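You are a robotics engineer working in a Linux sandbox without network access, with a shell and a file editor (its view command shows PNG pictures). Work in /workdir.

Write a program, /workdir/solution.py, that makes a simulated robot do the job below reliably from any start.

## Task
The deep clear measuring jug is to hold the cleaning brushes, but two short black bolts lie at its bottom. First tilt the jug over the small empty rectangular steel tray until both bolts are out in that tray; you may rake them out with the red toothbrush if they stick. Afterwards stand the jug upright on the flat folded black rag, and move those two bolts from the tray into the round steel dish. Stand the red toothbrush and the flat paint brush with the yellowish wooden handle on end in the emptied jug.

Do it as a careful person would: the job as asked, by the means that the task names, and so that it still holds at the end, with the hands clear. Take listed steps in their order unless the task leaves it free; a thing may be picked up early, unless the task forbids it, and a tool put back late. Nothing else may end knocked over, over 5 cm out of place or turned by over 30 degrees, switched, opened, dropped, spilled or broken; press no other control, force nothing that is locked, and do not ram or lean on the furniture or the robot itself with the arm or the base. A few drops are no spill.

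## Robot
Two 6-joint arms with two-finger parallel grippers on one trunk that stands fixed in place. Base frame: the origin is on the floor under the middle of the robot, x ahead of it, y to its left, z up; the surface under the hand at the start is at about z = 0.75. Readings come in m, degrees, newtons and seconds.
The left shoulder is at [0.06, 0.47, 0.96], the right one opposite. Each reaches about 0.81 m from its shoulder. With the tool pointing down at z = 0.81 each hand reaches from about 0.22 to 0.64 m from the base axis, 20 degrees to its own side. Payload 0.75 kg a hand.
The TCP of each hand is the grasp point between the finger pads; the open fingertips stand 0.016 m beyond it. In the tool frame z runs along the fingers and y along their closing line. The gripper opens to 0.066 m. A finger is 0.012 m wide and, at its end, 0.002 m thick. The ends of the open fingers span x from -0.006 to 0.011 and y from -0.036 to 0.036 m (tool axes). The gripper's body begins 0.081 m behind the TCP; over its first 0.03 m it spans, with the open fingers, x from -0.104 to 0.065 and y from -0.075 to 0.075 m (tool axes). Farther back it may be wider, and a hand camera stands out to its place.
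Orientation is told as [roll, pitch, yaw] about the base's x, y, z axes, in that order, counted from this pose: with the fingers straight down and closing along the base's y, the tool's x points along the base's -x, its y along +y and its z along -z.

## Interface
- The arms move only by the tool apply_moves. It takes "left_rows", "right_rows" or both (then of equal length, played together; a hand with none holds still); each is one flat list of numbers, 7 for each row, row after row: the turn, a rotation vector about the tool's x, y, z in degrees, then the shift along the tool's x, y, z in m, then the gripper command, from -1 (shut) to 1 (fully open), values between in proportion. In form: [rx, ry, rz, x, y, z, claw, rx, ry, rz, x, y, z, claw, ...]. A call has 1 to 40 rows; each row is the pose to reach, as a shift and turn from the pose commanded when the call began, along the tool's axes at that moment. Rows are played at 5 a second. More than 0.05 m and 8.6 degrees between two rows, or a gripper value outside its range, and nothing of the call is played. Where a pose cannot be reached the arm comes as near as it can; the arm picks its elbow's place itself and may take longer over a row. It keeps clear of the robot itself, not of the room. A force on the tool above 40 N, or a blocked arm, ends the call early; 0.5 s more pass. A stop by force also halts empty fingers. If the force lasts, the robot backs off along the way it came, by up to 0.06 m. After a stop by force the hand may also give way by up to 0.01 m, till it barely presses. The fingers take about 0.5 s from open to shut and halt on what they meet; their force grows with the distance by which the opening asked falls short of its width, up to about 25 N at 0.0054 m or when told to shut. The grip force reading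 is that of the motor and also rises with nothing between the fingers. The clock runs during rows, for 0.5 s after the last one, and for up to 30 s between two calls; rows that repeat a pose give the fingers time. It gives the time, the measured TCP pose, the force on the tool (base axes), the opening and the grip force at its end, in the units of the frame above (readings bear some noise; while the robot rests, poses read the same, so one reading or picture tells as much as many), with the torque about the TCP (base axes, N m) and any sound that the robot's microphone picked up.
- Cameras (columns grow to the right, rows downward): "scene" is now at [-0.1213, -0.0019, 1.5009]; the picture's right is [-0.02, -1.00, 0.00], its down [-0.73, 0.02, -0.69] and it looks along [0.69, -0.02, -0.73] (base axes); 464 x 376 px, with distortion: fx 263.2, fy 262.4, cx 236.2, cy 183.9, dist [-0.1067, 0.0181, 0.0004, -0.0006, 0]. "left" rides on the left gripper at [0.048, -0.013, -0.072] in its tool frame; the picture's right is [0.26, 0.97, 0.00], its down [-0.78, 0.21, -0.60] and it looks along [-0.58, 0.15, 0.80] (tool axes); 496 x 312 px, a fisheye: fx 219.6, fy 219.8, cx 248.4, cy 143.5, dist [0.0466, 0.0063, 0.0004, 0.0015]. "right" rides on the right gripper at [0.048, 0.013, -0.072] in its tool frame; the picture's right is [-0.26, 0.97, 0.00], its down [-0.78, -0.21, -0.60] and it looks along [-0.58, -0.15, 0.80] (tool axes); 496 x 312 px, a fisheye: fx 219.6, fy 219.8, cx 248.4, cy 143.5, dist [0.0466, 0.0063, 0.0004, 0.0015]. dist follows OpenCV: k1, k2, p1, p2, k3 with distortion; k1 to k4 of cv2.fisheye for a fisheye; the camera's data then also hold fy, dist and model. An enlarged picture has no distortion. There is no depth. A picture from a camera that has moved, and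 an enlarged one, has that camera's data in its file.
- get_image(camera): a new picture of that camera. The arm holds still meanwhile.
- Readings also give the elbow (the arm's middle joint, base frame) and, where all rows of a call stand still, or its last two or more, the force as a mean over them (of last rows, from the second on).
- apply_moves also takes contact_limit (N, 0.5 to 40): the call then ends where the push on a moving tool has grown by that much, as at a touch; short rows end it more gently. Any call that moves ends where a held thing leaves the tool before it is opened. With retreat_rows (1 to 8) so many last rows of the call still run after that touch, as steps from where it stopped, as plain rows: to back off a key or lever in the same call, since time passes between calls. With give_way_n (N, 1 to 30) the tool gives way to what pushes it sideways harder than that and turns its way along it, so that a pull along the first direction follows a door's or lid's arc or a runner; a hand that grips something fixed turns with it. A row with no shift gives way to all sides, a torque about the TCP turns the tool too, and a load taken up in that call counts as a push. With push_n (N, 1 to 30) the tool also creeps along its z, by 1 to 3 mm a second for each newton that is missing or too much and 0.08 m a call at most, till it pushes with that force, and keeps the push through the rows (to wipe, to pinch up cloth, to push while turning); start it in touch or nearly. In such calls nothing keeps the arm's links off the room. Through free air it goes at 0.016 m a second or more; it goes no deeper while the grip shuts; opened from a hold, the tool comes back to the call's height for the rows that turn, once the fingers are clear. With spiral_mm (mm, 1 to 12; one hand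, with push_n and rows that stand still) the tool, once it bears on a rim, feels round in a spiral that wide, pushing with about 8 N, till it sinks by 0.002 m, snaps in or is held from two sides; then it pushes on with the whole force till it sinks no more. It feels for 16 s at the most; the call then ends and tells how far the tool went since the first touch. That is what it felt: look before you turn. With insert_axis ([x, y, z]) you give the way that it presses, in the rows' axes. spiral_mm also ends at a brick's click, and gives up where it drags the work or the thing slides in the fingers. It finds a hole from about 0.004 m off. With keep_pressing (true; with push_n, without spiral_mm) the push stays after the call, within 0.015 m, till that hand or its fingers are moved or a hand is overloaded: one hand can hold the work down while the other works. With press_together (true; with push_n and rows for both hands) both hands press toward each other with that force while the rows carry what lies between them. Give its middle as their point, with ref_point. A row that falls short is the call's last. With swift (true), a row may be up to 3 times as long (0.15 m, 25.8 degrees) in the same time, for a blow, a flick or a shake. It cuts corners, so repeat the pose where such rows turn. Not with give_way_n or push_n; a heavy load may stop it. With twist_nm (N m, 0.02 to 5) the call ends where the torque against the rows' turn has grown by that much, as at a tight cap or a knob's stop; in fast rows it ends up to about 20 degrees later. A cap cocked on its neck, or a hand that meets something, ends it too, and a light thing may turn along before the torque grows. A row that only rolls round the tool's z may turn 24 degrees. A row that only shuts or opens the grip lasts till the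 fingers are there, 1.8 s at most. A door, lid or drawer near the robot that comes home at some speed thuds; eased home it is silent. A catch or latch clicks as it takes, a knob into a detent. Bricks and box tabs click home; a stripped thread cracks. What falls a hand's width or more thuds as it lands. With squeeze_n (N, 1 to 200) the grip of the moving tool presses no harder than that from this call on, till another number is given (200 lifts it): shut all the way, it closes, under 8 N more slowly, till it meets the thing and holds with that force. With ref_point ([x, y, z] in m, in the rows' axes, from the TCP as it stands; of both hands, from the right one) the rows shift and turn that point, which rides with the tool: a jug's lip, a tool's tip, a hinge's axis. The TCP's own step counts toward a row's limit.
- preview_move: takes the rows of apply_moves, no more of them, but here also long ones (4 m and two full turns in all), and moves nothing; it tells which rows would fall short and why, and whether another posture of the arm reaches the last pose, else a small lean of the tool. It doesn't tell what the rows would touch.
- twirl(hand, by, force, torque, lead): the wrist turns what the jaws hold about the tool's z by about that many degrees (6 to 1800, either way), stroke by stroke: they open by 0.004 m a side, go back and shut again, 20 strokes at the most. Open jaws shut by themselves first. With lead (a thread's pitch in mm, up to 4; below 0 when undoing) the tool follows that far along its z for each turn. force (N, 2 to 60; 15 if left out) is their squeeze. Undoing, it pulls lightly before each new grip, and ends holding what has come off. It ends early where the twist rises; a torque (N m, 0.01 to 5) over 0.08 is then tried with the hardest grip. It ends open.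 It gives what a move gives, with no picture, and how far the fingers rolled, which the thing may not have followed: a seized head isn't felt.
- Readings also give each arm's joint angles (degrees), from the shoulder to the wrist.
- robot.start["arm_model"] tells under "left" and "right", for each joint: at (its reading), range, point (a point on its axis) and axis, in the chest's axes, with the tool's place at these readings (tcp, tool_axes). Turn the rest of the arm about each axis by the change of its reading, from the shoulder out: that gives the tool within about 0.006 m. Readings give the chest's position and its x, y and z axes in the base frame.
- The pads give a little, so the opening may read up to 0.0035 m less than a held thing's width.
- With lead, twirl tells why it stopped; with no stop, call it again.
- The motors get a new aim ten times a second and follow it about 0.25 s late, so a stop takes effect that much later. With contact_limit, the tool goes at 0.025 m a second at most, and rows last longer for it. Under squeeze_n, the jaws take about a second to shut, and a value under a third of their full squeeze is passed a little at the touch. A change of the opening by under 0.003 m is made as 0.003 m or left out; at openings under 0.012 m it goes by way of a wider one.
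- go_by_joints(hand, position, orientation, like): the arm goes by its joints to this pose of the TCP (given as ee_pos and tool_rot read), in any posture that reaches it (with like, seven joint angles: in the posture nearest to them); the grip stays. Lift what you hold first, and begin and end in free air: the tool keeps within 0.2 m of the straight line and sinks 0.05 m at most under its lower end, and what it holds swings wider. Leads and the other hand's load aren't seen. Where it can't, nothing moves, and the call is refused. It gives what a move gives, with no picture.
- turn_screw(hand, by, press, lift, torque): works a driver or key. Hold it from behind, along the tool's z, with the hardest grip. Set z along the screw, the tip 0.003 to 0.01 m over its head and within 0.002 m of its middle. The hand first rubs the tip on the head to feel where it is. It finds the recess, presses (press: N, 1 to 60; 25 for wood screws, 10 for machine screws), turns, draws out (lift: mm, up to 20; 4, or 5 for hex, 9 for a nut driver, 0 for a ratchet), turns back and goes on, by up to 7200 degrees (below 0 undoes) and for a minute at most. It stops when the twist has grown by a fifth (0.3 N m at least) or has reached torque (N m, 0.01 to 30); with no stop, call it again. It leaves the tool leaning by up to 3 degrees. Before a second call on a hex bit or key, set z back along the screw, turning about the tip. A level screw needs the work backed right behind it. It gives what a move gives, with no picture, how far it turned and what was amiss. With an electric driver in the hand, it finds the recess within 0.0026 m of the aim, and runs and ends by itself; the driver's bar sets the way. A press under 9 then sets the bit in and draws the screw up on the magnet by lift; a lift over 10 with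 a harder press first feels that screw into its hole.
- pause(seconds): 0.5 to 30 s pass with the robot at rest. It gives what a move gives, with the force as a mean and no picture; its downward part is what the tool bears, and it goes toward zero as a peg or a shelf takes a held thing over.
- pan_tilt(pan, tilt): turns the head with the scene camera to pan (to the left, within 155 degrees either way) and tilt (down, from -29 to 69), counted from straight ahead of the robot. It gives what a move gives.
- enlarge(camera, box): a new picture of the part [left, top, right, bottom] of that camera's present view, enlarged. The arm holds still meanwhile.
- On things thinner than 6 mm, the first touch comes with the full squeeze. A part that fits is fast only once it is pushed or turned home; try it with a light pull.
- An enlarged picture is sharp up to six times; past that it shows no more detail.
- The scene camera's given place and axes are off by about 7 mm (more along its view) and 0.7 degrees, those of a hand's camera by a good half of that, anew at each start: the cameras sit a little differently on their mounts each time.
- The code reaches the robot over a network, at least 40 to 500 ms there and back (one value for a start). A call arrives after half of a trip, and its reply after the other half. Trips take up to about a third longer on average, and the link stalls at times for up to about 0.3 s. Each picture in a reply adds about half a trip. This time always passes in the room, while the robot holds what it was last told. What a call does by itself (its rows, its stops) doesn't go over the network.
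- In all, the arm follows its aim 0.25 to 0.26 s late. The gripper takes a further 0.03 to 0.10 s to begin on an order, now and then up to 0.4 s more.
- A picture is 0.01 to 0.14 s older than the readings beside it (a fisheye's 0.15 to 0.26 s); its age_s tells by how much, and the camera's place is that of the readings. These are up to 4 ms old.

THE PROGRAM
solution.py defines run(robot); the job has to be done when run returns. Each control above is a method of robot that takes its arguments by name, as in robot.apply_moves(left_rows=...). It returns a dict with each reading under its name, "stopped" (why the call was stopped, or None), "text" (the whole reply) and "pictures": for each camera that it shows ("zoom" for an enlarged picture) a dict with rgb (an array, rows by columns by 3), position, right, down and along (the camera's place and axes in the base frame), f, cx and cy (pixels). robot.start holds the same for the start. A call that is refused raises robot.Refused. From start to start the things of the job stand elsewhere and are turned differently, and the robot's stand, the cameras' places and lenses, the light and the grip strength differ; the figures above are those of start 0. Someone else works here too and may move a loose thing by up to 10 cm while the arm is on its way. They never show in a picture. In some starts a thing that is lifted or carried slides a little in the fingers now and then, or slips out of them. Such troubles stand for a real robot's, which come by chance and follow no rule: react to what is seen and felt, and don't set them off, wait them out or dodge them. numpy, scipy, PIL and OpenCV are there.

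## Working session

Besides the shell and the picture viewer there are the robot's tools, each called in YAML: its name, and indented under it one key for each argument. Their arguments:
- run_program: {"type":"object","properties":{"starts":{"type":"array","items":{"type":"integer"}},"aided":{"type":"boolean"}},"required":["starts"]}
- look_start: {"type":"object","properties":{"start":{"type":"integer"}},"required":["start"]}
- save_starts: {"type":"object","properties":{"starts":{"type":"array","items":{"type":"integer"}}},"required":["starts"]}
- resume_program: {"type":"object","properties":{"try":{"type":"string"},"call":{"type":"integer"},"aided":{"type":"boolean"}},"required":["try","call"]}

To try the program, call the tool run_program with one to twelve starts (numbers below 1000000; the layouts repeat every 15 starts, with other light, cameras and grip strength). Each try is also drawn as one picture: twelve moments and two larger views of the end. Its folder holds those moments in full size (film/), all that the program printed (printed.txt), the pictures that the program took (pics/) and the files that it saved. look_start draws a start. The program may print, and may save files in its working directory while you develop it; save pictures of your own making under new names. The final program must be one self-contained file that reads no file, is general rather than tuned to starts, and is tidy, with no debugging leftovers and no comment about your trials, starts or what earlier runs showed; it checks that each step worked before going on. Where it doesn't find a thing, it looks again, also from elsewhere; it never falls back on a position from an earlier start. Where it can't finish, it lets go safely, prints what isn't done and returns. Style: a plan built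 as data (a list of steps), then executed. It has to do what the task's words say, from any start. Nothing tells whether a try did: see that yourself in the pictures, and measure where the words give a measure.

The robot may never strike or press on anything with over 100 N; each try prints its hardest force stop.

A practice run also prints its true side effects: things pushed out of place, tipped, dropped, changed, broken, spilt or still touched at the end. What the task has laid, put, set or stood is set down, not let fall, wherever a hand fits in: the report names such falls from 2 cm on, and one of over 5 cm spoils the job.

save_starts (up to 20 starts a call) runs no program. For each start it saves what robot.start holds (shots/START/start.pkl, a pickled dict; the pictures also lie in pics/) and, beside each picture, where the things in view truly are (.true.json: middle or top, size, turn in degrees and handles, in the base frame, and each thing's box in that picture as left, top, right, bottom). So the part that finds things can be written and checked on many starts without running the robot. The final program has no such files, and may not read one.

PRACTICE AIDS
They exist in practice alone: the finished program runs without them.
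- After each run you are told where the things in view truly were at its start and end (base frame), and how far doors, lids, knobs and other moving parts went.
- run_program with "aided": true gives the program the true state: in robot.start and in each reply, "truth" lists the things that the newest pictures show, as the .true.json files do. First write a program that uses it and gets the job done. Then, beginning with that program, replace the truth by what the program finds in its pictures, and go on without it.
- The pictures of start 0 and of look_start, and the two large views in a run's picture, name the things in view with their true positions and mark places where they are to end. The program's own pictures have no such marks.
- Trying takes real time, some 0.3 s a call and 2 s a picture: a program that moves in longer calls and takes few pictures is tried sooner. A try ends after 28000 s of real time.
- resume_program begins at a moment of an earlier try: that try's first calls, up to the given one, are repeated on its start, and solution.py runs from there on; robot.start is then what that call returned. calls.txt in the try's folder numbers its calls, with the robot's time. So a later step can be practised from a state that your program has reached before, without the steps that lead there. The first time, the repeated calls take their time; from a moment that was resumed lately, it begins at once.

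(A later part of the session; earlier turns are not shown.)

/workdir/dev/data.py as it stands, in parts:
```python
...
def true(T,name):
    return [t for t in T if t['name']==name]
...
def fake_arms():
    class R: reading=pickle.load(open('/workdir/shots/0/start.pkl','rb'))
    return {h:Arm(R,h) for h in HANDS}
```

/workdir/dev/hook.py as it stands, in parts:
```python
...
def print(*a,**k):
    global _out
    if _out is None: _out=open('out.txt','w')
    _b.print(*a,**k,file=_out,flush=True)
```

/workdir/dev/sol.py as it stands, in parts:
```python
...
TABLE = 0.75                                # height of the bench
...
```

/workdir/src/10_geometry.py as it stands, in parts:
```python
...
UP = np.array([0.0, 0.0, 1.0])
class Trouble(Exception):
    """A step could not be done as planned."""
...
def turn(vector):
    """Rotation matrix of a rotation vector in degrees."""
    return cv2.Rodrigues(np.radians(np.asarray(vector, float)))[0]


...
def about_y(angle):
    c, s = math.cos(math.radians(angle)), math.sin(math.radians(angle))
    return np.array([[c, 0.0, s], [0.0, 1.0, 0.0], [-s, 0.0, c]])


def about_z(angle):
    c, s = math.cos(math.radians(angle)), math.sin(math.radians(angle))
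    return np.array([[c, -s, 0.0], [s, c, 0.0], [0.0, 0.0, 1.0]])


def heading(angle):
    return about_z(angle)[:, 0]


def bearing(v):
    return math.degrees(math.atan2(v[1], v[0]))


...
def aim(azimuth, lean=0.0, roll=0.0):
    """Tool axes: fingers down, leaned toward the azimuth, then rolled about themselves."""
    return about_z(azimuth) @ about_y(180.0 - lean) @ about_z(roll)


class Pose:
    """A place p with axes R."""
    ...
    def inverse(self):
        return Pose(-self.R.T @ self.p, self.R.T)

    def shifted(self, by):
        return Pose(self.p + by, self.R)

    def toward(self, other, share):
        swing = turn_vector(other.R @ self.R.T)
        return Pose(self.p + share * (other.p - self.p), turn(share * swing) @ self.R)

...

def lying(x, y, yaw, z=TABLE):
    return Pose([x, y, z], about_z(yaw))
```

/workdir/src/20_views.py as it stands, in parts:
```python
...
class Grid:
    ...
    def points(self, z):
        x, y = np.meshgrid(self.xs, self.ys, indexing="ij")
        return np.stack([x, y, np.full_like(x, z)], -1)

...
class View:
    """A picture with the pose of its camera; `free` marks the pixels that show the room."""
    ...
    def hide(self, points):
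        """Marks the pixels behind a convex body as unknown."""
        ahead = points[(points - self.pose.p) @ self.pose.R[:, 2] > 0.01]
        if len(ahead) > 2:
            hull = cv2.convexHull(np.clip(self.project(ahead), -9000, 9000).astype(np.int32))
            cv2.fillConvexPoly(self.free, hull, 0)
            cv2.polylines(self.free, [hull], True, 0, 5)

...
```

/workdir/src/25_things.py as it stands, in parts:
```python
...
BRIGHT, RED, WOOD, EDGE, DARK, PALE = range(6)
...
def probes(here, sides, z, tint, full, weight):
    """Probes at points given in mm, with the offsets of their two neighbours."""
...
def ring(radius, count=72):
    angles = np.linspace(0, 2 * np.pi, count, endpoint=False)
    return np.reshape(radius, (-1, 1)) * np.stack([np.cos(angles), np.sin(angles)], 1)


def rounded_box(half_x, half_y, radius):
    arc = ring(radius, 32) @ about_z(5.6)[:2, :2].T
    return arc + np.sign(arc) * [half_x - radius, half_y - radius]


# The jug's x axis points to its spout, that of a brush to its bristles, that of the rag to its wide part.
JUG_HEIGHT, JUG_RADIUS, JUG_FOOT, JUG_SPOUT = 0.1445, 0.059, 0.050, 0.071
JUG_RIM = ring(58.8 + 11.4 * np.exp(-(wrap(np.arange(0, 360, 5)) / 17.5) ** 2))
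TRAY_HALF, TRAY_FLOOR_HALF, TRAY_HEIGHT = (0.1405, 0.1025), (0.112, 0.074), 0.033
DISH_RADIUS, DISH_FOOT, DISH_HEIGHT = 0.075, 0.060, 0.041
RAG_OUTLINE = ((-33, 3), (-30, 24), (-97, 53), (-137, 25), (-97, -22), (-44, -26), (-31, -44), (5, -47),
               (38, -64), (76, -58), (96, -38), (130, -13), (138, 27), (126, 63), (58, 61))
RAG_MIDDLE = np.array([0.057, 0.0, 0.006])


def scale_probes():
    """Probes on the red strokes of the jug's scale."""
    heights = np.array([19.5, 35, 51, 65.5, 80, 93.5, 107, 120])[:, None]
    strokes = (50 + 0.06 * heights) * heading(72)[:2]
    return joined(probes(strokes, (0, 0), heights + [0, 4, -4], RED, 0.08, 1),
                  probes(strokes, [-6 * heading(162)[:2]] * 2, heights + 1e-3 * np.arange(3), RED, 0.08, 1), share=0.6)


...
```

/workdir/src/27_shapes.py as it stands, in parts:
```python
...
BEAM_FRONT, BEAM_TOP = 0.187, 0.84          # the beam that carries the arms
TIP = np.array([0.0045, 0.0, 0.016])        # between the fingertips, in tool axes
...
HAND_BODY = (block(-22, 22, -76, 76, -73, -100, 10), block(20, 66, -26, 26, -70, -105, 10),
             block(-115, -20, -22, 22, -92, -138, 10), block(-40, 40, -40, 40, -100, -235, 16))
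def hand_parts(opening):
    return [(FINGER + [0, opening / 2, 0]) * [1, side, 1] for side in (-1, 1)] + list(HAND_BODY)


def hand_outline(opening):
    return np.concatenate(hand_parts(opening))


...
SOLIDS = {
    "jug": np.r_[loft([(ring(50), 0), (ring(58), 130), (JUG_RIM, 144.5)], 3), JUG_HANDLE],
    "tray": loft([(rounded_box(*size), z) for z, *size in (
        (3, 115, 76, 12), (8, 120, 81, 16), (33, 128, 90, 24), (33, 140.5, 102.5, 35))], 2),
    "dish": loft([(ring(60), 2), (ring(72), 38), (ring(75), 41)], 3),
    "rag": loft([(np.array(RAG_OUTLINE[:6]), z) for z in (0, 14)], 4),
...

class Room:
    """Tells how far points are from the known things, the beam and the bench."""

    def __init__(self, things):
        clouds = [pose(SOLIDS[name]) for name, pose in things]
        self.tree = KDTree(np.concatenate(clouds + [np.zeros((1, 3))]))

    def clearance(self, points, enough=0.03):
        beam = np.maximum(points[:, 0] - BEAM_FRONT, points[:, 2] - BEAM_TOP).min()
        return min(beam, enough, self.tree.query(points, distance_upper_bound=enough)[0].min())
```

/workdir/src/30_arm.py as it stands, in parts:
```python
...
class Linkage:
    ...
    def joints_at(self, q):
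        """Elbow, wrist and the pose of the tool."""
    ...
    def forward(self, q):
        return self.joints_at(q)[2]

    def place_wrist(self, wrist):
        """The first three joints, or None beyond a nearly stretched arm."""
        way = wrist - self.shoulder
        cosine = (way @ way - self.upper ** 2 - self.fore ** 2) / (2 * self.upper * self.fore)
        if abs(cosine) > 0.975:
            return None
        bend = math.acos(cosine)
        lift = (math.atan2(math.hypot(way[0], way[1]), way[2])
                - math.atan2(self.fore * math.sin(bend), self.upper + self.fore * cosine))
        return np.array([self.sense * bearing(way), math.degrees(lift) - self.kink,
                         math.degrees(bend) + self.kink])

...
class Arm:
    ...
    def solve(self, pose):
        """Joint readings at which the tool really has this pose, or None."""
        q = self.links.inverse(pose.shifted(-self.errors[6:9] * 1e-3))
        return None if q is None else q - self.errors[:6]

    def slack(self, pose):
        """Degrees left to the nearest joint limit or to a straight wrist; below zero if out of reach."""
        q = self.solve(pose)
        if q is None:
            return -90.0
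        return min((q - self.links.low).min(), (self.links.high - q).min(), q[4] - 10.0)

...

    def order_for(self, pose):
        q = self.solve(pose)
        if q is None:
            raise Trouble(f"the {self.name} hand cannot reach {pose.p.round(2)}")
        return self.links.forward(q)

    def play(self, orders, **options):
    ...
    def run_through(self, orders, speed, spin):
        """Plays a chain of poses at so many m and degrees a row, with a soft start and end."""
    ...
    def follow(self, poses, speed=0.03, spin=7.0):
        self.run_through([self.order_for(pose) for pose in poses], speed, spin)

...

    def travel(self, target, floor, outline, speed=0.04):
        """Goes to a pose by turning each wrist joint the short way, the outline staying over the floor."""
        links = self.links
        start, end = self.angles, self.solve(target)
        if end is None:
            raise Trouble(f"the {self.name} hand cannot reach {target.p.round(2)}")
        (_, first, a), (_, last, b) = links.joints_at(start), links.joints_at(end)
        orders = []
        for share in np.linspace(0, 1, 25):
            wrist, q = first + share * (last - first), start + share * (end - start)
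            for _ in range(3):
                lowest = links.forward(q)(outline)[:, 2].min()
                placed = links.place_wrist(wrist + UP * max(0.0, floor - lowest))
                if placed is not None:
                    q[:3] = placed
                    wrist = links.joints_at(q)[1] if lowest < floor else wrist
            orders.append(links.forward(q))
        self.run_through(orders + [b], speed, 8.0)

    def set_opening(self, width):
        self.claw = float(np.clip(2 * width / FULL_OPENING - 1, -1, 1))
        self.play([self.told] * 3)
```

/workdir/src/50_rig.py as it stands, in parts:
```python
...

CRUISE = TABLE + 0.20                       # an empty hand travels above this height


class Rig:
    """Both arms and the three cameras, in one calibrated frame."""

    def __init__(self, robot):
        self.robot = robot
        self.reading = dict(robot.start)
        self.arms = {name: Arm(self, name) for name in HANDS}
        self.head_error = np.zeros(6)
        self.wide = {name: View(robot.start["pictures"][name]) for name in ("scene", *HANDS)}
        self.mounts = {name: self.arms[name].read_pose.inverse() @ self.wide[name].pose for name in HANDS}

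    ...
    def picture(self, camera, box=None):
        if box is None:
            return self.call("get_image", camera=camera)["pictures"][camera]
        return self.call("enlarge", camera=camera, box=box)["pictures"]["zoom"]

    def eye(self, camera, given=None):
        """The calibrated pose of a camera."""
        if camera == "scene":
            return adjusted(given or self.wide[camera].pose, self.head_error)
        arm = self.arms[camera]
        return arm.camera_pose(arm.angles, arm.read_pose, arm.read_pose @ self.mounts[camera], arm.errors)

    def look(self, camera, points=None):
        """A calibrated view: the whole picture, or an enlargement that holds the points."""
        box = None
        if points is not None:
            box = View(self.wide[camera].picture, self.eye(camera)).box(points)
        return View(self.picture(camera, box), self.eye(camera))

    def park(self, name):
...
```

```bash
cd /workdir && python3 - <<'E'
s=open('/workdir/src/25_things.py').read()
s=s.replace("probes(strokes, [-6 * heading(162)[:2]] * 2, heights + 1e-3 * np.arange(3), RED, 0.08, 1), share=0.6)","probes(strokes, (0, 6 * heading(-18)[:2]), heights + [0, 4, 0], RED, 0.08, 1), share=0.6)")
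s=s.replace("JUG_HEIGHT, JUG_RADIUS, JUG_FOOT, JUG_SPOUT = 0.1445, 0.059, 0.050, 0.071","JUG_HEIGHT, JUG_FLOOR, JUG_LIP = 0.1445, 0.003, np.array([0.0702, 0.0, 0.1445])")
s=s.replace("""TRAY_HALF, TRAY_FLOOR_HALF, TRAY_HEIGHT = (0.1405, 0.1025), (0.112, 0.074), 0.033
DISH_RADIUS, DISH_FOOT, DISH_HEIGHT = 0.075, 0.060, 0.041
""","")
s=s.replace("RAG_MIDDLE = np.array([0.057, 0.0, 0.006])\n","""RAG_MIDDLE = np.array([0.057, 0.0, 0.0])
BRUSHES = {"toothbrush": (-0.082, 0.081), "paint brush": (-0.075, 0.076)}       # x of the two ends
# the outline and the height of what other things can rest on
FLOORS = {"tray": (rounded_box(120, 81, 16), 0.002), "dish": (ring(62), 0.002), "rag": (RAG_OUTLINE, 0.006)}
""")
open('/workdir/src/25_things.py','w').write(s)

s=open('/workdir/src/27_shapes.py').read()
s=s[:s.index('class Room')]+'''class Room:
    """Tells how far points are from the beam and from things, given as pairs of a name and a pose."""

    def __init__(self, things):
        self.tree = KDTree(np.concatenate([np.zeros((1, 3))] + [pose(SOLIDS[name]) for name, pose in things]))

    def clearance(self, points, enough=0.015):
        beam = np.maximum(points[:, 0] - BEAM_FRONT, points[:, 2] - BEAM_TOP).min()
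        return min(beam, enough, self.tree.query(points, distance_upper_bound=enough)[0].min())


def rests_on(name, pose, points):
    """Which of the points lie over the floor of the tray, the dish or the rag."""
    corners = np.array(FLOORS[name][0], np.float32)
    local = 1e3 * pose.inverse()(points)[..., :2]
    inside = [cv2.pointPolygonTest(corners, (x, y), False) >= 0 for x, y in local.reshape(-1, 2)]
    return np.reshape(inside, local.shape[:-1])


'''
open('/workdir/src/27_shapes.py','w').write(s)

s=open('/workdir/src/10_geometry.py').read()
s=s.replace('''def lying(''','''def in_steps(poses, length=0.02, angle=6.0):
    """The same chain of poses with no step longer than this."""
    steps = poses[:1]
    for a, b in zip(poses, poses[1:]):
        count = int(max(np.divide(a.gap(b), (length, angle)))) + 1
        steps += [a.toward(b, (k + 1) / count) for k in range(count)]
    return steps


def lying(''')
s=s.replace('''    def toward(''','''    def raised(self, by):
        return self.shifted(by * UP)

    def toward(''')
open('/workdir/src/10_geometry.py','w').write(s)

s=open('/workdir/src/30_arm.py').read()
a=s.index('    def slack('); b=s.index('    def order_for')
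s=s[:a]+'''    def slack(self, poses):
        """Degrees left to a joint's limit or to a straight joint along a chain of poses; below zero if out of reach."""
        angles = []
        for pose in poses:
            angles.append(self.solve(pose))
            if angles[-1] is None:
                return -90.0
        q, links = np.array(angles), self.links
        if np.abs(np.diff(q, axis=0)).max(initial=0) > 60:
            return -90.0
        return min((q - links.low).min(), (links.high - q).min(), q[:, 4].min() - 15, q[:, 2].min() - links.kink - 13)

'''+s[b:]
s=s.replace('''        self.run_through([self.order_for(pose) for pose in poses], speed, spin)''','''        self.run_through([self.order_for(pose) for pose in in_steps([self.pose, *poses])[1:]], speed, spin)''')
a=s.index('    def travel('); b=s.index('    def set_opening')
s=s[:a]+'''    def lifted(self, pose, floor, outline):
        """The pose raised until the outline is over the floor, and drawn in as far as reach demands."""
        pose = pose.raised(max(0.0, floor - pose(outline)[:, 2].min()))
        way = pose.p - self.links.hand * pose.R[:, 2] - self.links.shoulder - self.errors[6:9] * 1e-3
        room = math.sqrt(max((0.99 * (self.links.upper + self.links.fore)) ** 2 - way[2] ** 2, 0.0))
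        return pose.shifted(min(0.0, room - math.hypot(*way[:2])) * heading(bearing(way)))

    def route(self, target, floor, outline):
        """Poses that lead up over the floor, across by turning each wrist joint evenly, and down to the target."""
        links, ends = self.links, [self.lifted(pose, floor, outline) for pose in (self.pose, target)]
        start, end = (self.angles_for(pose) for pose in ends)
        first, last = links.joints_at(start)[1], links.joints_at(end)[1]
        across = []
        for share in np.linspace(0, 1, 25):
            wrist, q = first + share * (last - first), start + share * (end - start)
            for _ in range(4):
                placed = links.place_wrist(wrist)
                if placed is not None:
                    q[:3] = placed
                pose = links.forward(q + self.errors[:6]).shifted(self.errors[6:9] * 1e-3)
                wrist = wrist + UP * max(0.0, floor - pose(outline)[:, 2].min())
            across.append(pose)
        return [*across, target]

    def travel(self, target, floor, outline):
        self.follow(self.route(target, floor, outline), 0.04, 8.0)

'''+s[b:]
s=s.replace('''    def order_for(self, pose):
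        q = self.solve(pose)
        if q is None:
            raise Trouble(f"the {self.name} hand cannot reach {pose.p.round(2)}")
        return self.links.forward(q)
''','''    def angles_for(self, pose):
        q = self.solve(pose)
        if q is None:
            raise Trouble(f"the {self.name} hand cannot reach {pose.p.round(2)}")
        return q
''')
s=s.replace('''        self.run_through([self.order_for(pose) for pose in in_steps([self.pose, *poses])[1:]], speed, spin)''','''        steps = in_steps([self.pose, *poses])[1:]
        self.run_through([self.links.forward(self.angles_for(pose)) for pose in steps], speed, spin)''')
s=s.replace("abs(cosine) > 0.975","abs(cosine) > 0.99")
open('/workdir/src/30_arm.py','w').write(s)

s=open('/workdir/src/50_rig.py').read()
s=s.replace('''        return View(self.picture(camera, box), self.eye(camera))
''','''        view = View(self.picture(camera, box), self.eye(camera))
        for arm in self.arms.values():
            parts = [arm.pose(part) for part in hand_parts(arm.opening)]
            if camera == "scene":
                joints = [arm.links.shoulder, *arm.links.joints_at(arm.angles)[:2]]
                parts += [np.r_[a + JOINT_BOX, b + JOINT_BOX] for a, b in zip(joints, joints[1:])]
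            for part in parts if camera == "scene" else parts[:2] * (camera == arm.name):
                view.hide(part)
        return view
''')
s=s.replace('''

class Rig:''','''JOINT_BOX = 0.04 * np.array(list(itertools.product((-1, 1), repeat=3)))


class Rig:''',1).replace("above this height\nJOINT","above this height\nJOINT")
open('/workdir/src/50_rig.py','w').write(s)
E
head -8 src/50_rig.py
cat > src/60_planning.py <<'E'
# ---------------------------------------------------------------- grasps and ways

Grasp = namedtuple("Grasp", "pose opening cost")            # the tool's pose in the thing's own axes
Way = namedtuple("Way", "poses cost")                       # poses of the tool from the approach to the aim
Hold = namedtuple("Hold", "arm name grasp")
HOVER = 0.045                               # a hand looks once more from this far over its aim


def fingertips_at(point, axes):
    return Pose(point - axes @ TIP, axes)


def resting_grasp(x, axes, opening, cost):
    """A grasp of a flat thing at x along it, with the fingers down on what it lies on."""
    pose = fingertips_at([x, 0.0, 0.0], axes)
    return Grasp(pose.raised(-pose(np.concatenate(hand_parts(opening)[:2]))[:, 2].min()), opening, cost)


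def jug_grasps():
    """Pinches of the wall: the jug hangs upright from them, and the wall's curve keeps it from turning."""
    for round_by, way, lean, roll in itertools.product((0, -30, 30), (1, -1), (45, 25), (180, 0)):
        axes = turn([-3.4, 0, 0]) @ aim(90 - 90 * way, lean, roll)
        pinch = fingertips_at([way * lean * 0.00045, 0.055, JUG_HEIGHT - 0.030], axes)
        for side in (0, 180):
            yield Grasp(lying(0, 0, side + round_by, 0) @ pinch, 0.038, 0.2 * (roll == 0) + 0.2 * (lean < 45))


def brush_grasps():
    for lean, sideways in itertools.product((35, 45, 25), (0, -10, 10)):
        cost = abs(lean - 35) / 50 + abs(sideways) / 15
        yield resting_grasp(-0.051, turn([sideways, 0, 0]) @ aim(0, lean), 0.032, cost)
    for x, lean, sideways, roll in itertools.product((-0.04, -0.015), (0, -20, 15), (0, -10, 10), (0, 180)):
        yield resting_grasp(x, turn([sideways, 0, 0]) @ aim(0, lean, roll), 0.03, 1 + abs(sideways) / 15)


def bolt_grasps():
    for askew, opening, cost in ((0, 0.028, 0), (0, 0.02, 0.3), (25, 0.028, 0.5), (-25, 0.028, 0.5), (90, 0.036, 0.8)):
        for lean, roll in itertools.product((0, -20, 20, -35, 35), (0, 180)):
            yield resting_grasp(0.0, aim(askew, lean, roll), opening, cost + abs(lean) / 60)


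GRASPS = {"jug": list(jug_grasps()), "bolt": list(bolt_grasps()), **dict.fromkeys(BRUSHES, list(brush_grasps()))}


def from_above(pose, height=HOVER, cost=0.0):
    return Way([pose.raised(h) for h in np.linspace(height, 0, int(height / 0.03) + 2)], cost)


def pouring_ways(tray, grasp, most):
    """Ways to tip the jug over its spout by so many degrees, the lip low over the tray."""
    if grasp.R[0, 2] < 0.3 or abs(grasp.R[0, 1]) > 0.35:
        return
    for azimuth in range(0, 360, 15):
        lip = tray.p - 0.03 * heading(azimuth)
        poses = []
        for tilt in np.linspace(0, most, 10):
            axes = about_z(azimuth) @ about_y(tilt)
            height = np.interp(tilt, (0, 25, 60, 90, 110), (0.205, 0.18, 0.12, 0.05, 0.03))
            poses.append(Pose(lip + height * UP - axes @ JUG_LIP, axes) @ grasp)
        yield Way(poses, 0.3 * abs(math.sin(math.radians(azimuth - tray.yaw))))


def rag_ways(rag, grasp):
    """Ways to stand the jug on the middle of the rag's wide part."""
    for yaw in range(0, 360, 15):
        yield from_above(lying(*rag(RAG_MIDDLE)[:2], yaw, TABLE + FLOORS["rag"][1]) @ grasp)


def basin_ways(basin):
    """Ways to bring the fingertips down to the floor of the dish or the tray."""
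    for lean, azimuth, roll in itertools.product((0, 20, 30, 40, 48, 56), range(-60, 61, 15), (0, -45, 45)):
        for ahead, aside in itertools.product((-0.01, 0.01), (0, -0.02, 0.02)):
            spot = basin.p + about_z(azimuth) @ [ahead, aside, 0.010]
            yield from_above(fingertips_at(spot, aim(azimuth, lean, roll)), 0.05, lean / 100 + abs(roll) / 200)


def standing(name, foot, toward, lean, facing):
    """The pose of a brush on its bristles, leaning toward one azimuth and with its upper side to another."""
    axes = turn(lean * heading(toward + 90)) @ about_z(facing) @ about_y(90)
    return Pose(foot - axes @ [BRUSHES[name][1], 0.0, 0.0045], axes)


def jug_ways(jug, name, grasp):
    """Ways to lower a brush into the jug until its bristles nearly touch the floor."""
    for gap, facing, turned in itertools.product((0.004, 0.012), range(0, 360, 15), (0, -60, 60, -120, 120, 180)):
        for lean, shift in ((15, 0.008), (15, 0.022), (5, -0.015)):
            foot = jug.p + (JUG_FLOOR + gap) * UP - shift * heading(facing + turned)
            pose = standing(name, foot, facing + turned, lean, facing) @ grasp
            yield from_above(pose, JUG_HEIGHT + 0.02, 40 * gap + 15 * abs(shift - 0.008))


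def spare_spots(name, room):
    """Free places that both hands can reach, in the order in which they are liked."""
    spots = [lying(x, y, yaw) for x in (0.36, 0.42, 0.30) for y in (0.0, 0.07, -0.07, -0.14, 0.14)
             for yaw in range(0, 360, 30)]
    return [spot for spot in spots if room.clearance(spot(SOLIDS[name][::5]), 0.03) >= 0.03]


def carried(name, grasp):
    """The hand and what it holds, in tool axes."""
    load = SOLIDS[name]
    return np.r_[hand_outline(grasp.opening), grasp.pose.inverse()(load[::len(load) // 600 + 1])]


def best_way(arm, ways, outline, room):
    """The way with the most room in the joints and round the outline, and its merit; None if there is none."""
    body = np.concatenate(HAND_BODY)[::3]
    rated = [(min(slack, 20) / 20 - way.cost, way) for way in ways if (slack := arm.slack(way.poses[::-1])) > 4]
    best, chosen = -np.inf, None
    for ease, way in sorted(rated, key=lambda pair: -pair[0]):
        clear = 0.012
        for pose in way.poses[::-1]:
            if clear < 0.003 or ease + clear / 0.012 <= best:
                break
            clear = min(clear, room.clearance(pose(outline), 0.012), pose(body)[:, 2].min() - TABLE - 0.008)
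        if clear >= 0.003 and ease + clear / 0.012 > best:
            best, chosen = ease + clear / 0.012, way
    return chosen, best


def possible_holds(arms, name, pose, room):
    """The holds with which a thing at this pose can be taken, each with its merit, the best one first."""
    holds = []
    for arm, grasp in itertools.product(arms, GRASPS[name]):
        way, merit = best_way(arm, [from_above(pose @ grasp.pose, cost=grasp.cost)], hand_outline(grasp.opening), room)
        if way:
            holds.append((merit, Hold(arm, name, grasp)))
    return sorted(holds, key=lambda pair: -pair[0])


class Chooser:
    """Chooses how to take a thing so that it can go one of the given ways, if need be by way of a spare spot."""

    def __init__(self, arms, name, ways, room):
        self.arms, self.name, self.ways, self.room = arms, name, ways, room
        self.outlook = {}

    def finish(self, hold):
        key = hold.arm.name, id(hold.grasp)
        if key not in self.outlook:
            self.outlook[key] = best_way(hold.arm, self.ways(hold.grasp.pose), carried(self.name, hold.grasp), self.room)[1]
        return self.outlook[key]

    def direct(self, pose):
        """The best hold that does the job from this pose, or None."""
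        best, chosen = -np.inf, None
        for merit, hold in possible_holds(self.arms, self.name, pose, self.room):
            if merit + 1.7 > best and merit + self.finish(hold) > best:
                best, chosen = merit + self.finish(hold), hold
        return chosen

    def detour(self, holds):
        """One of the holds and a way to a spot from where the job can be done."""
        for spot in spare_spots(self.name, self.room):
            for hold in holds:
                way, merit = best_way(hold.arm, [from_above(spot @ hold.grasp.pose)], carried(self.name, hold.grasp), self.room)
                if merit > 1.4:
                    if self.direct(spot):
                        return hold, way
                    break
        raise Trouble(f"no hand can take the {self.name} where it has to go")


E
./build.sh; cd dev; cat > p2.py <<'E'
from data import *
import time,json
arms=list(fake_arms().values())
NAMES={'jug':'measuring jug','tray':'small steel tray','dish':'steel parts dish','rag':'folded dark rag','toothbrush':'old toothbrush','paint brush':'parts brush'}
def layout(s):
    T=json.load(open(glob.glob(f'/workdir/shots/{s}/**/*scene*.true.json',recursive=True)[0]))
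    if isinstance(T,dict): T=T.get('things',T)
    th={}
    for n in NAMES:
        t=true(T,NAMES[n])[0]; c=np.array(t['centre']); y=t['yaw']
        if n=='jug': c=c-0.015*heading(y); y+=180
        if n=='tray': y+=90
        th[n]=lying(c[0],c[1],y)
    return th
def desc(h):
    z=h.grasp.pose.R[:,2]; return f"{h.arm.name[0]} z={z.round(2)} p={(h.grasp.pose.p*1e3).round()} up={h.grasp.pose.R[2,0]>0:d}"
def plan(th,name,ways,hold=None):
    t0=time.time(); room=Room([(n,p) for n,p in th.items() if n!=name]); ch=Chooser(arms,name,ways,room); out=''
    if hold:
        h=hold if ch.finish(hold)>-9 else None; hs=[hold]
    else:
        h=ch.direct(th[name]); hs=[x for _,x in possible_holds(arms,name,th[name],room)]
    if not h:
        h0,w=ch.detour(hs); th[name]=w.poses[-1]@h0.grasp.pose.inverse(); out=f'DETOUR {desc(h0)} -> {th[name].p[:2]} {th[name].yaw:.0f} '; h=ch.direct(th[name])
    w,m=best_way(h.arm,ways(h.grasp.pose),carried(name,h.grasp),room); P=w.poses[-1]@h.grasp.pose.inverse()
    pm=[m for m,x in possible_holds([h.arm],name,th[name],room) if x.grasp is h.grasp]
    print(f"   {name[:5]} {out}{desc(h)} pick {pm and round(pm[0],1)} fin {m:.1f} cost {w.cost:.2f} toolz {w.poses[-1].R[:,2].round(1)} {time.time()-t0:.0f}s")
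    return h,P
if __name__=='__main__':
  for s in map(int,sys.argv[1:]):
    th=layout(s); print(s)
    try:
        h,P=plan(th,'jug',lambda g:pouring_ways(th['tray'],g,125))
        h,th['jug']=plan(th,'jug',lambda g:rag_ways(th['rag'],g),h)
        th['bolt']=th['tray']@lying(0.03,0.05,40,0.002); h,th['bolt']=plan(th,'bolt',lambda g:basin_ways(th['dish']))
        for b in BRUSHES: h,th[b]=plan(th,b,lambda g:jug_ways(th['jug'],b,g))
    except Trouble as e: print('   TROUBLE',e)
E
timeout 550 python3 p2.py 0 3 11
```

```text
# ---------------------------------------------------------------- the robot as a whole

CRUISE = TABLE + 0.20                       # an empty hand travels above this height
JOINT_BOX = 0.04 * np.array(list(itertools.product((-1, 1), repeat=3)))


class Rig:
    """Both arms and the three cameras, in one calibrated frame."""
0
   jug r z=[ 0.71 -0.04 -0.71] p=[  6.  55. 123.] up=1 pick 2.0 fin 1.7 cost 0.30 toolz [ 0.  -1.  -0.2] 0s
   jug DETOUR r z=[ 0.71 -0.04 -0.71] p=[  6.  55. 123.] up=1 -> [ 0.36 -0.  ] -0 l z=[ 0.71 -0.04 -0.71] p=[  6.  55. 123.] up=1 pick 2.0 fin 2.0 cost 0.00 toolz [ 0.7  0.1 -0.7] 0s
   bolt r z=[ 0.  0. -1.] p=[-5. -0. 16.] up=1 pick 1.6 fin 0.7 cost 0.40 toolz [ 0.6  0.2 -0.8] 3s
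   tooth l z=[ 0.71  0.   -0.71] p=[-59.   0.  16.] up=0 pick 0.8 fin 1.8 cost 0.16 toolz [-0.4 -0.4 -0.9] 1s
   paint DETOUR r z=[ 0.  0. -1.] p=[-45.  -0.  16.] up=1 -> [0.36 0.  ] 0 l z=[ 0.57  0.   -0.82] p=[-56.   0.  17.] up=0 pick 1.6 fin 0.9 cost 0.37 toolz [-0.5 -0.5 -0.8] 20s
3
   jug r z=[ 0.71 -0.04 -0.71] p=[  6.  55. 123.] up=1 pick 1.9 fin 1.7 cost 0.26 toolz [ 0.5 -0.8 -0.2] 0s
   jug DETOUR r z=[ 0.71 -0.04 -0.71] p=[  6.  55. 123.] up=1 -> [0.36 0.14] 120 l z=[-0.59  0.39 -0.71] p=[-33. -45. 123.] up=1 pick 2.0 fin 2.0 cost 0.00 toolz [-0.6 -0.3 -0.7] 0s
   bolt r z=[ 0.  0. -1.] p=[-4. -2. 16.] up=1 pick 1.5 fin 0.9 cost 0.30 toolz [ 0.5  0.1 -0.9] 2s
   tooth l z=[ 0.57  0.   -0.82] p=[-56.   0.  17.] up=0 pick 2.0 fin 1.8 cost 0.16 toolz [-0.5 -0.5 -0.8] 1s
   paint DETOUR r z=[ 0.   -0.17 -0.98] p=[-45.   3.  19.] up=1 -> [0.36 0.  ] -0 l z=[ 0.57  0.   -0.82] p=[-56.   0.  17.] up=0 pick 1.6 fin 0.9 cost 0.37 toolz [-0.5 -0.5 -0.8] 17s
11
   jug r z=[ 0.71 -0.04 -0.71] p=[  6.  55. 123.] up=1 pick 2.0 fin 1.8 cost 0.21 toolz [ 0.7 -0.7 -0.2] 0s
   jug DETOUR r z=[ 0.71 -0.04 -0.71] p=[  6.  55. 123.] up=1 -> [0.42 0.14] 90 l z=[-0.71  0.04 -0.71] p=[ -6. -55. 123.] up=1 pick 2.0 fin 2.0 cost 0.00 toolz [-0.7  0.  -0.7] 0s
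   bolt DETOUR r z=[ 0.  0. -1.] p=[-4. -2. 16.] up=1 -> [ 0.36 -0.14] 0 l z=[-0.   -0.57 -0.82] p=[ 0.  5. 17.] up=0 pick -0.7 fin 1.1 cost 0.30 toolz [ 0.4 -0.2 -0.9] 3s
   tooth l z=[ 0.71  0.   -0.71] p=[-59.   0.  16.] up=0 pick 1.5 fin 1.8 cost 0.16 toolz [-0.4 -0.4 -0.9] 1s
   paint DETOUR r z=[ 0.42  0.   -0.91] p=[-54.   0.  17.] up=0 -> [0.36 0.  ] 0 l z=[ 0.57  0.   -0.82] p=[-56.   0.  17.] up=0 pick 1.6 fin 0.8 cost 0.37 toolz [-0.5 -0.5 -0.8] 33s
```

```bash
cd /workdir && ls -la src dev && cat src/00_head.py src/10_geometry.py src/20_views.py
```

```text
dev:
total 156
drwxr-xr-x  2 agent agent  4096 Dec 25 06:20 .
drwxr-xr-x 10 agent agent  4096 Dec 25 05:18 ..
-rw-r--r--  1 agent agent  3112 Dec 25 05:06 ba.py
-rw-r--r--  1 agent agent  3099 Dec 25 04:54 core0.py
-rw-r--r--  1 agent agent  2241 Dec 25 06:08 data.py
-rw-r--r--  1 agent agent  1194 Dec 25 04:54 e1.py
-rw-r--r--  1 agent agent  1040 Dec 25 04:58 e2.py
-rw-r--r--  1 agent agent  1657 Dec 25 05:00 e3.py
-rw-r--r--  1 agent agent   714 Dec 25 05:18 e4.py
-rw-r--r--  1 agent agent   143 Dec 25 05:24 e5.py
-rw-r--r--  1 agent agent  3505 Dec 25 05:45 e6.py
-rw-r--r--  1 agent agent  2179 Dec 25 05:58 e7.py
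-rw-r--r--  1 agent agent  3231 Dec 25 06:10 e8.py
-rw-r--r--  1 agent agent  1775 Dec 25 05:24 hook.py
-rw-r--r--  1 agent agent   656 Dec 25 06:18 p1.py
-rw-r--r--  1 agent agent  2090 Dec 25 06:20 p2.py
-rw-r--r--  1 agent agent  4184 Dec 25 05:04 reg.py
-rw-r--r--  1 agent agent   545 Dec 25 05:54 show.py
-rw-r--r--  1 agent agent 53387 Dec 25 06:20 sol.py
-rw-r--r--  1 agent agent  1103 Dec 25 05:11 t1.py
-rw-r--r--  1 agent agent   798 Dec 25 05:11 t2.py
-rw-r--r--  1 agent agent   789 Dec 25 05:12 t3.py
-rw-r--r--  1 agent agent  1454 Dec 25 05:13 t4.py
-rw-r--r--  1 agent agent  1549 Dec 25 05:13 t5.py
-rw-r--r--  1 agent agent  1071 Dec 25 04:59 viz.py

src:
total 80
drwxr-xr-x  2 agent agent  4096 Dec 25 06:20 .
drwxr-xr-x 10 agent agent  4096 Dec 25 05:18 ..
-rw-r--r--  1 agent agent   768 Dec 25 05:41 00_head.py
-rw-r--r--  1 agent agent  2977 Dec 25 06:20 10_geometry.py
-rw-r--r--  1 agent agent  5975 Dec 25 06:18 20_views.py
-rw-r--r--  1 agent agent 10107 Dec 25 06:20 25_things.py
-rw-r--r--  1 agent agent  3356 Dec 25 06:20 27_shapes.py
-rw-r--r--  1 agent agent  9027 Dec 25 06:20 30_arm.py
-rw-r--r--  1 agent agent  8273 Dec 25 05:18 40_calibration.py
-rw-r--r--  1 agent agent  5036 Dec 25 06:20 50_rig.py
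-rw-r--r--  1 agent agent  7868 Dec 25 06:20 60_planning.py
"""Empty a measuring jug of two bolts, put the bolts in a dish and stand two brushes in the jug.

The program first calibrates its arms and cameras against each other on the grain of the bench.
It then finds each thing by its outline and colours, and works through a list of steps, each of
which is checked in new pictures before the next one begins.
"""
import functools
import itertools
import math
from collections import namedtuple

import cv2
import numpy as np
from scipy.optimize import least_squares
from scipy.spatial import KDTree
from scipy.spatial.transform import Rotation

TABLE = 0.75                                # height of the bench
BENCH = (0.15, 0.88, -0.62, 0.62)           # x and y range in which things are sought
HANDS = ("right", "left")


# ---------------------------------------------------------------- geometry

UP = np.array([0.0, 0.0, 1.0])


class Trouble(Exception):
    """A step could not be done as planned."""


def unit(v):
    v = np.asarray(v, float)
    return v / (np.linalg.norm(v, axis=-1, keepdims=True) + 1e-12)


def wrap(angle):
    return (angle + 180.0) % 360.0 - 180.0


def turn(vector):
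    """Rotation matrix of a rotation vector in degrees."""
    return cv2.Rodrigues(np.radians(np.asarray(vector, float)))[0]


def turn_vector(matrix):
    return Rotation.from_matrix(matrix).as_rotvec(degrees=True)


def about_y(angle):
    c, s = math.cos(math.radians(angle)), math.sin(math.radians(angle))
    return np.array([[c, 0.0, s], [0.0, 1.0, 0.0], [-s, 0.0, c]])


def about_z(angle):
    c, s = math.cos(math.radians(angle)), math.sin(math.radians(angle))
    return np.array([[c, -s, 0.0], [s, c, 0.0], [0.0, 0.0, 1.0]])


def heading(angle):
    return about_z(angle)[:, 0]


def bearing(v):
    return math.degrees(math.atan2(v[1], v[0]))


def span(a, b):
    """Distance between two points as seen from above."""
    return math.hypot(a[0] - b[0], a[1] - b[1])


def at_height(point, z):
    return np.array([point[0], point[1], z])


def aim(azimuth, lean=0.0, roll=0.0):
    """Tool axes: fingers down, leaned toward the azimuth, then rolled about themselves."""
    return about_z(azimuth) @ about_y(180.0 - lean) @ about_z(roll)


class Pose:
    """A place p with axes R."""

    def __init__(self, p, R):
        self.p, self.R = np.array(p, float), np.array(R, float)

    def __matmul__(self, other):
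        return Pose(self.p + self.R @ other.p, self.R @ other.R)

    def __call__(self, points):
        return np.asarray(points, float) @ self.R.T + self.p

    def inverse(self):
        return Pose(-self.R.T @ self.p, self.R.T)

    def shifted(self, by):
        return Pose(self.p + by, self.R)

    def raised(self, by):
        return self.shifted(by * UP)

    def toward(self, other, share):
        swing = turn_vector(other.R @ self.R.T)
        return Pose(self.p + share * (other.p - self.p), turn(share * swing) @ self.R)

    def gap(self, other):
        """Distance in m and angle in degrees to another pose."""
        cosine = (np.trace(other.R @ self.R.T) - 1) / 2
        return np.linalg.norm(other.p - self.p), math.degrees(math.acos(min(1.0, max(-1.0, cosine))))

    @property
    def yaw(self):
        return bearing(self.R[:, 0])

    @property
    def tilt(self):
        return math.degrees(math.acos(min(1.0, max(-1.0, self.R[2, 2]))))


def in_steps(poses, length=0.02, angle=6.0):
    """The same chain of poses with no step longer than this."""
    steps = poses[:1]
    for a, b in zip(poses, poses[1:]):
        count = int(max(np.divide(a.gap(b), (length, angle)))) + 1
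        steps += [a.toward(b, (k + 1) / count) for k in range(count)]
    return steps


def lying(x, y, yaw, z=TABLE):
    return Pose([x, y, z], about_z(yaw))


# ---------------------------------------------------------------- pictures

class Grid:
    """A level raster: rows run along x, columns along y."""

    def __init__(self, bounds, step):
        self.step = step
        self.xs = np.arange(bounds[0], bounds[1], step)
        self.ys = np.arange(bounds[2], bounds[3], step)
        self.shape = (len(self.xs), len(self.ys))

    @classmethod
    def around(cls, centre, radius, step):
        return cls((centre[0] - radius, centre[0] + radius, centre[1] - radius, centre[1] + radius), step)

    def points(self, z):
        x, y = np.meshgrid(self.xs, self.ys, indexing="ij")
        return np.stack([x, y, np.full_like(x, z)], -1)

    def place(self, row, column):
        return np.stack([self.xs[0] + row * self.step, self.ys[0] + column * self.step], -1)


class View:
    """A picture with the pose of its camera; `free` marks the pixels that show the room."""

    def __init__(self, picture, pose=None):
        self.picture = picture
        self.rgb = np.ascontiguousarray(picture["rgb"])
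        axes = np.array([picture[k] for k in ("right", "down", "along")], float).T
        self.pose = pose or Pose(picture["position"], Rotation.from_matrix(axes).as_matrix())
        self.focal = np.array([picture["f"], picture.get("fy", picture["f"])], float)
        self.centre = np.array([picture["cx"], picture["cy"]], float)
        self.lens = picture.get("model")
        self.free = np.zeros(self.rgb.shape[:2], np.uint8)
        self.free[2:-2, 2:-2] = 1
        if self.lens == "fisheye":
            v, u = np.indices(self.free.shape)
            self.free[np.hypot(u - self.centre[0], v - self.centre[1]) > 0.48 * self.free.shape[1]] = 0

    @property
    def log_grey(self):
        return np.log(self.rgb.mean(2, dtype=np.float32) + 8)

    def colours(self):
        """Brightness, redness, the mild yellow of wood, and edges; not a number where the room is hidden."""
        red, green, blue = np.moveaxis(np.log(self.rgb.astype(np.float32) + 12), -1, 0)
        grey = (red + green + blue) / 3
        yellow = green - blue - np.median((green - blue)[self.free > 0])
        edges = np.log(blur(np.hypot(*np.gradient(blur(grey, 0.7))), 1.0) + 0.008)
        colours = np.dstack([grey, blur(red - green, 0.7), blur(np.minimum(yellow, 0.5 - yellow), 0.8), edges])
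        colours[self.free == 0] = np.nan
        return colours

    def project(self, points):
        x, y, z = np.moveaxis((np.asarray(points, float) - self.pose.p) @ self.pose.R, -1, 0)
        if self.lens == "fisheye":
            r = np.hypot(x, y) + 1e-12
            t = np.arctan2(r, z)
            gain = t * np.polyval([*self.picture["dist"][::-1], 1.0], t * t) / r
            u, v = gain * x, gain * y
        else:
            u, v = x / np.maximum(z, 1e-3), y / np.maximum(z, 1e-3)
            if self.lens:
                k1, k2, p1, p2, k3 = self.picture["dist"]
                r2 = u * u + v * v
                gain = np.polyval([k3, k2, k1, 1.0], r2)
                u, v = (u * gain + 2 * p1 * u * v + p2 * (r2 + 2 * u * u),
                        v * gain + 2 * p2 * u * v + p1 * (r2 + 2 * v * v))
        return np.stack([u, v], -1) * self.focal + self.centre

    def hide(self, points):
        """Marks the pixels behind a convex body as unknown."""
        ahead = points[(points - self.pose.p) @ self.pose.R[:, 2] > 0.01]
        if len(ahead) > 2:
            hull = cv2.convexHull(np.clip(self.project(ahead), -9000, 9000).astype(np.int32))
            cv2.fillConvexPoly(self.free, hull, 0)
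            cv2.polylines(self.free, [hull], True, 0, 5)

    def shows(self, points):
        return pick_pixels(self.free, self.project(points), cv2.INTER_NEAREST) > 0

    def flatten(self, image, grid, z):
        """The image as seen from above on the level z, and where that is known."""
        pixels = self.project(grid.points(z))
        return pick_pixels(image, pixels), pick_pixels(self.free, pixels, cv2.INTER_NEAREST)

    def box(self, points):
        """The part of this picture that holds the points, or None if they lie outside it."""
        pixels = self.project(points).reshape(-1, 2)
        size = np.array(self.free.shape[::-1])
        low, high = np.clip(pixels.min(0), 0, size - 1), np.clip(pixels.max(0), 0, size - 1)
        return [int(v) for v in (*low, *np.ceil(high))] if (high - low).min() > 8 else None


def pick_pixels(image, pixels, how=cv2.INTER_LINEAR, border=0):
    """Values of an image at an array of pixel positions."""
    shape = pixels.shape[:-1]
    flat = np.clip(pixels, -1e4, 1e4).astype(np.float32).reshape(-1, shape[-1] if shape else 1, 2)
    return cv2.remap(image, flat, None, how, borderValue=(border,) * 4).reshape(shape + image.shape[2:])


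def blur(image, sigma):
    return cv2.GaussianBlur(image, (0, 0), sigma)


def blur_within(image, mask, sigma):
    return blur(image * mask, sigma) / (blur(mask, sigma) + 1e-6)


def disc(radius):
    return cv2.getStructuringElement(cv2.MORPH_ELLIPSE, (2 * radius + 1, 2 * radius + 1))


def meet_level(origin, rays, z=TABLE):
    return origin + rays * ((z - origin[2]) / rays[..., 2])[..., None]


def mosaic(views, step=0.001):
    """Joins views from one place into one that looks straight down on the bench."""
    grid, eye = Grid((BENCH[0], BENCH[1] + 0.1, *BENCH[2:]), step), views[0].pose.p
    total, weight = 0.0, 1e-6
    for view in views:
        inside = view.flatten(cv2.distanceTransform(view.free, cv2.DIST_L2, 3), grid, TABLE)[0][..., None]
        total, weight = total + inside * view.flatten(view.rgb, grid, TABLE)[0], weight + inside
    joined = View(dict(rgb=(total / weight).astype(np.uint8), position=eye, right=[0, 1, 0], down=[1, 0, 0],
                       along=-UP, f=(eye[2] - TABLE) / step, cx=(eye[1] - grid.ys[0]) / step,
                       cy=(eye[0] - grid.xs[0]) / step))
    joined.free &= weight[..., 0] > 1
    return joined
```

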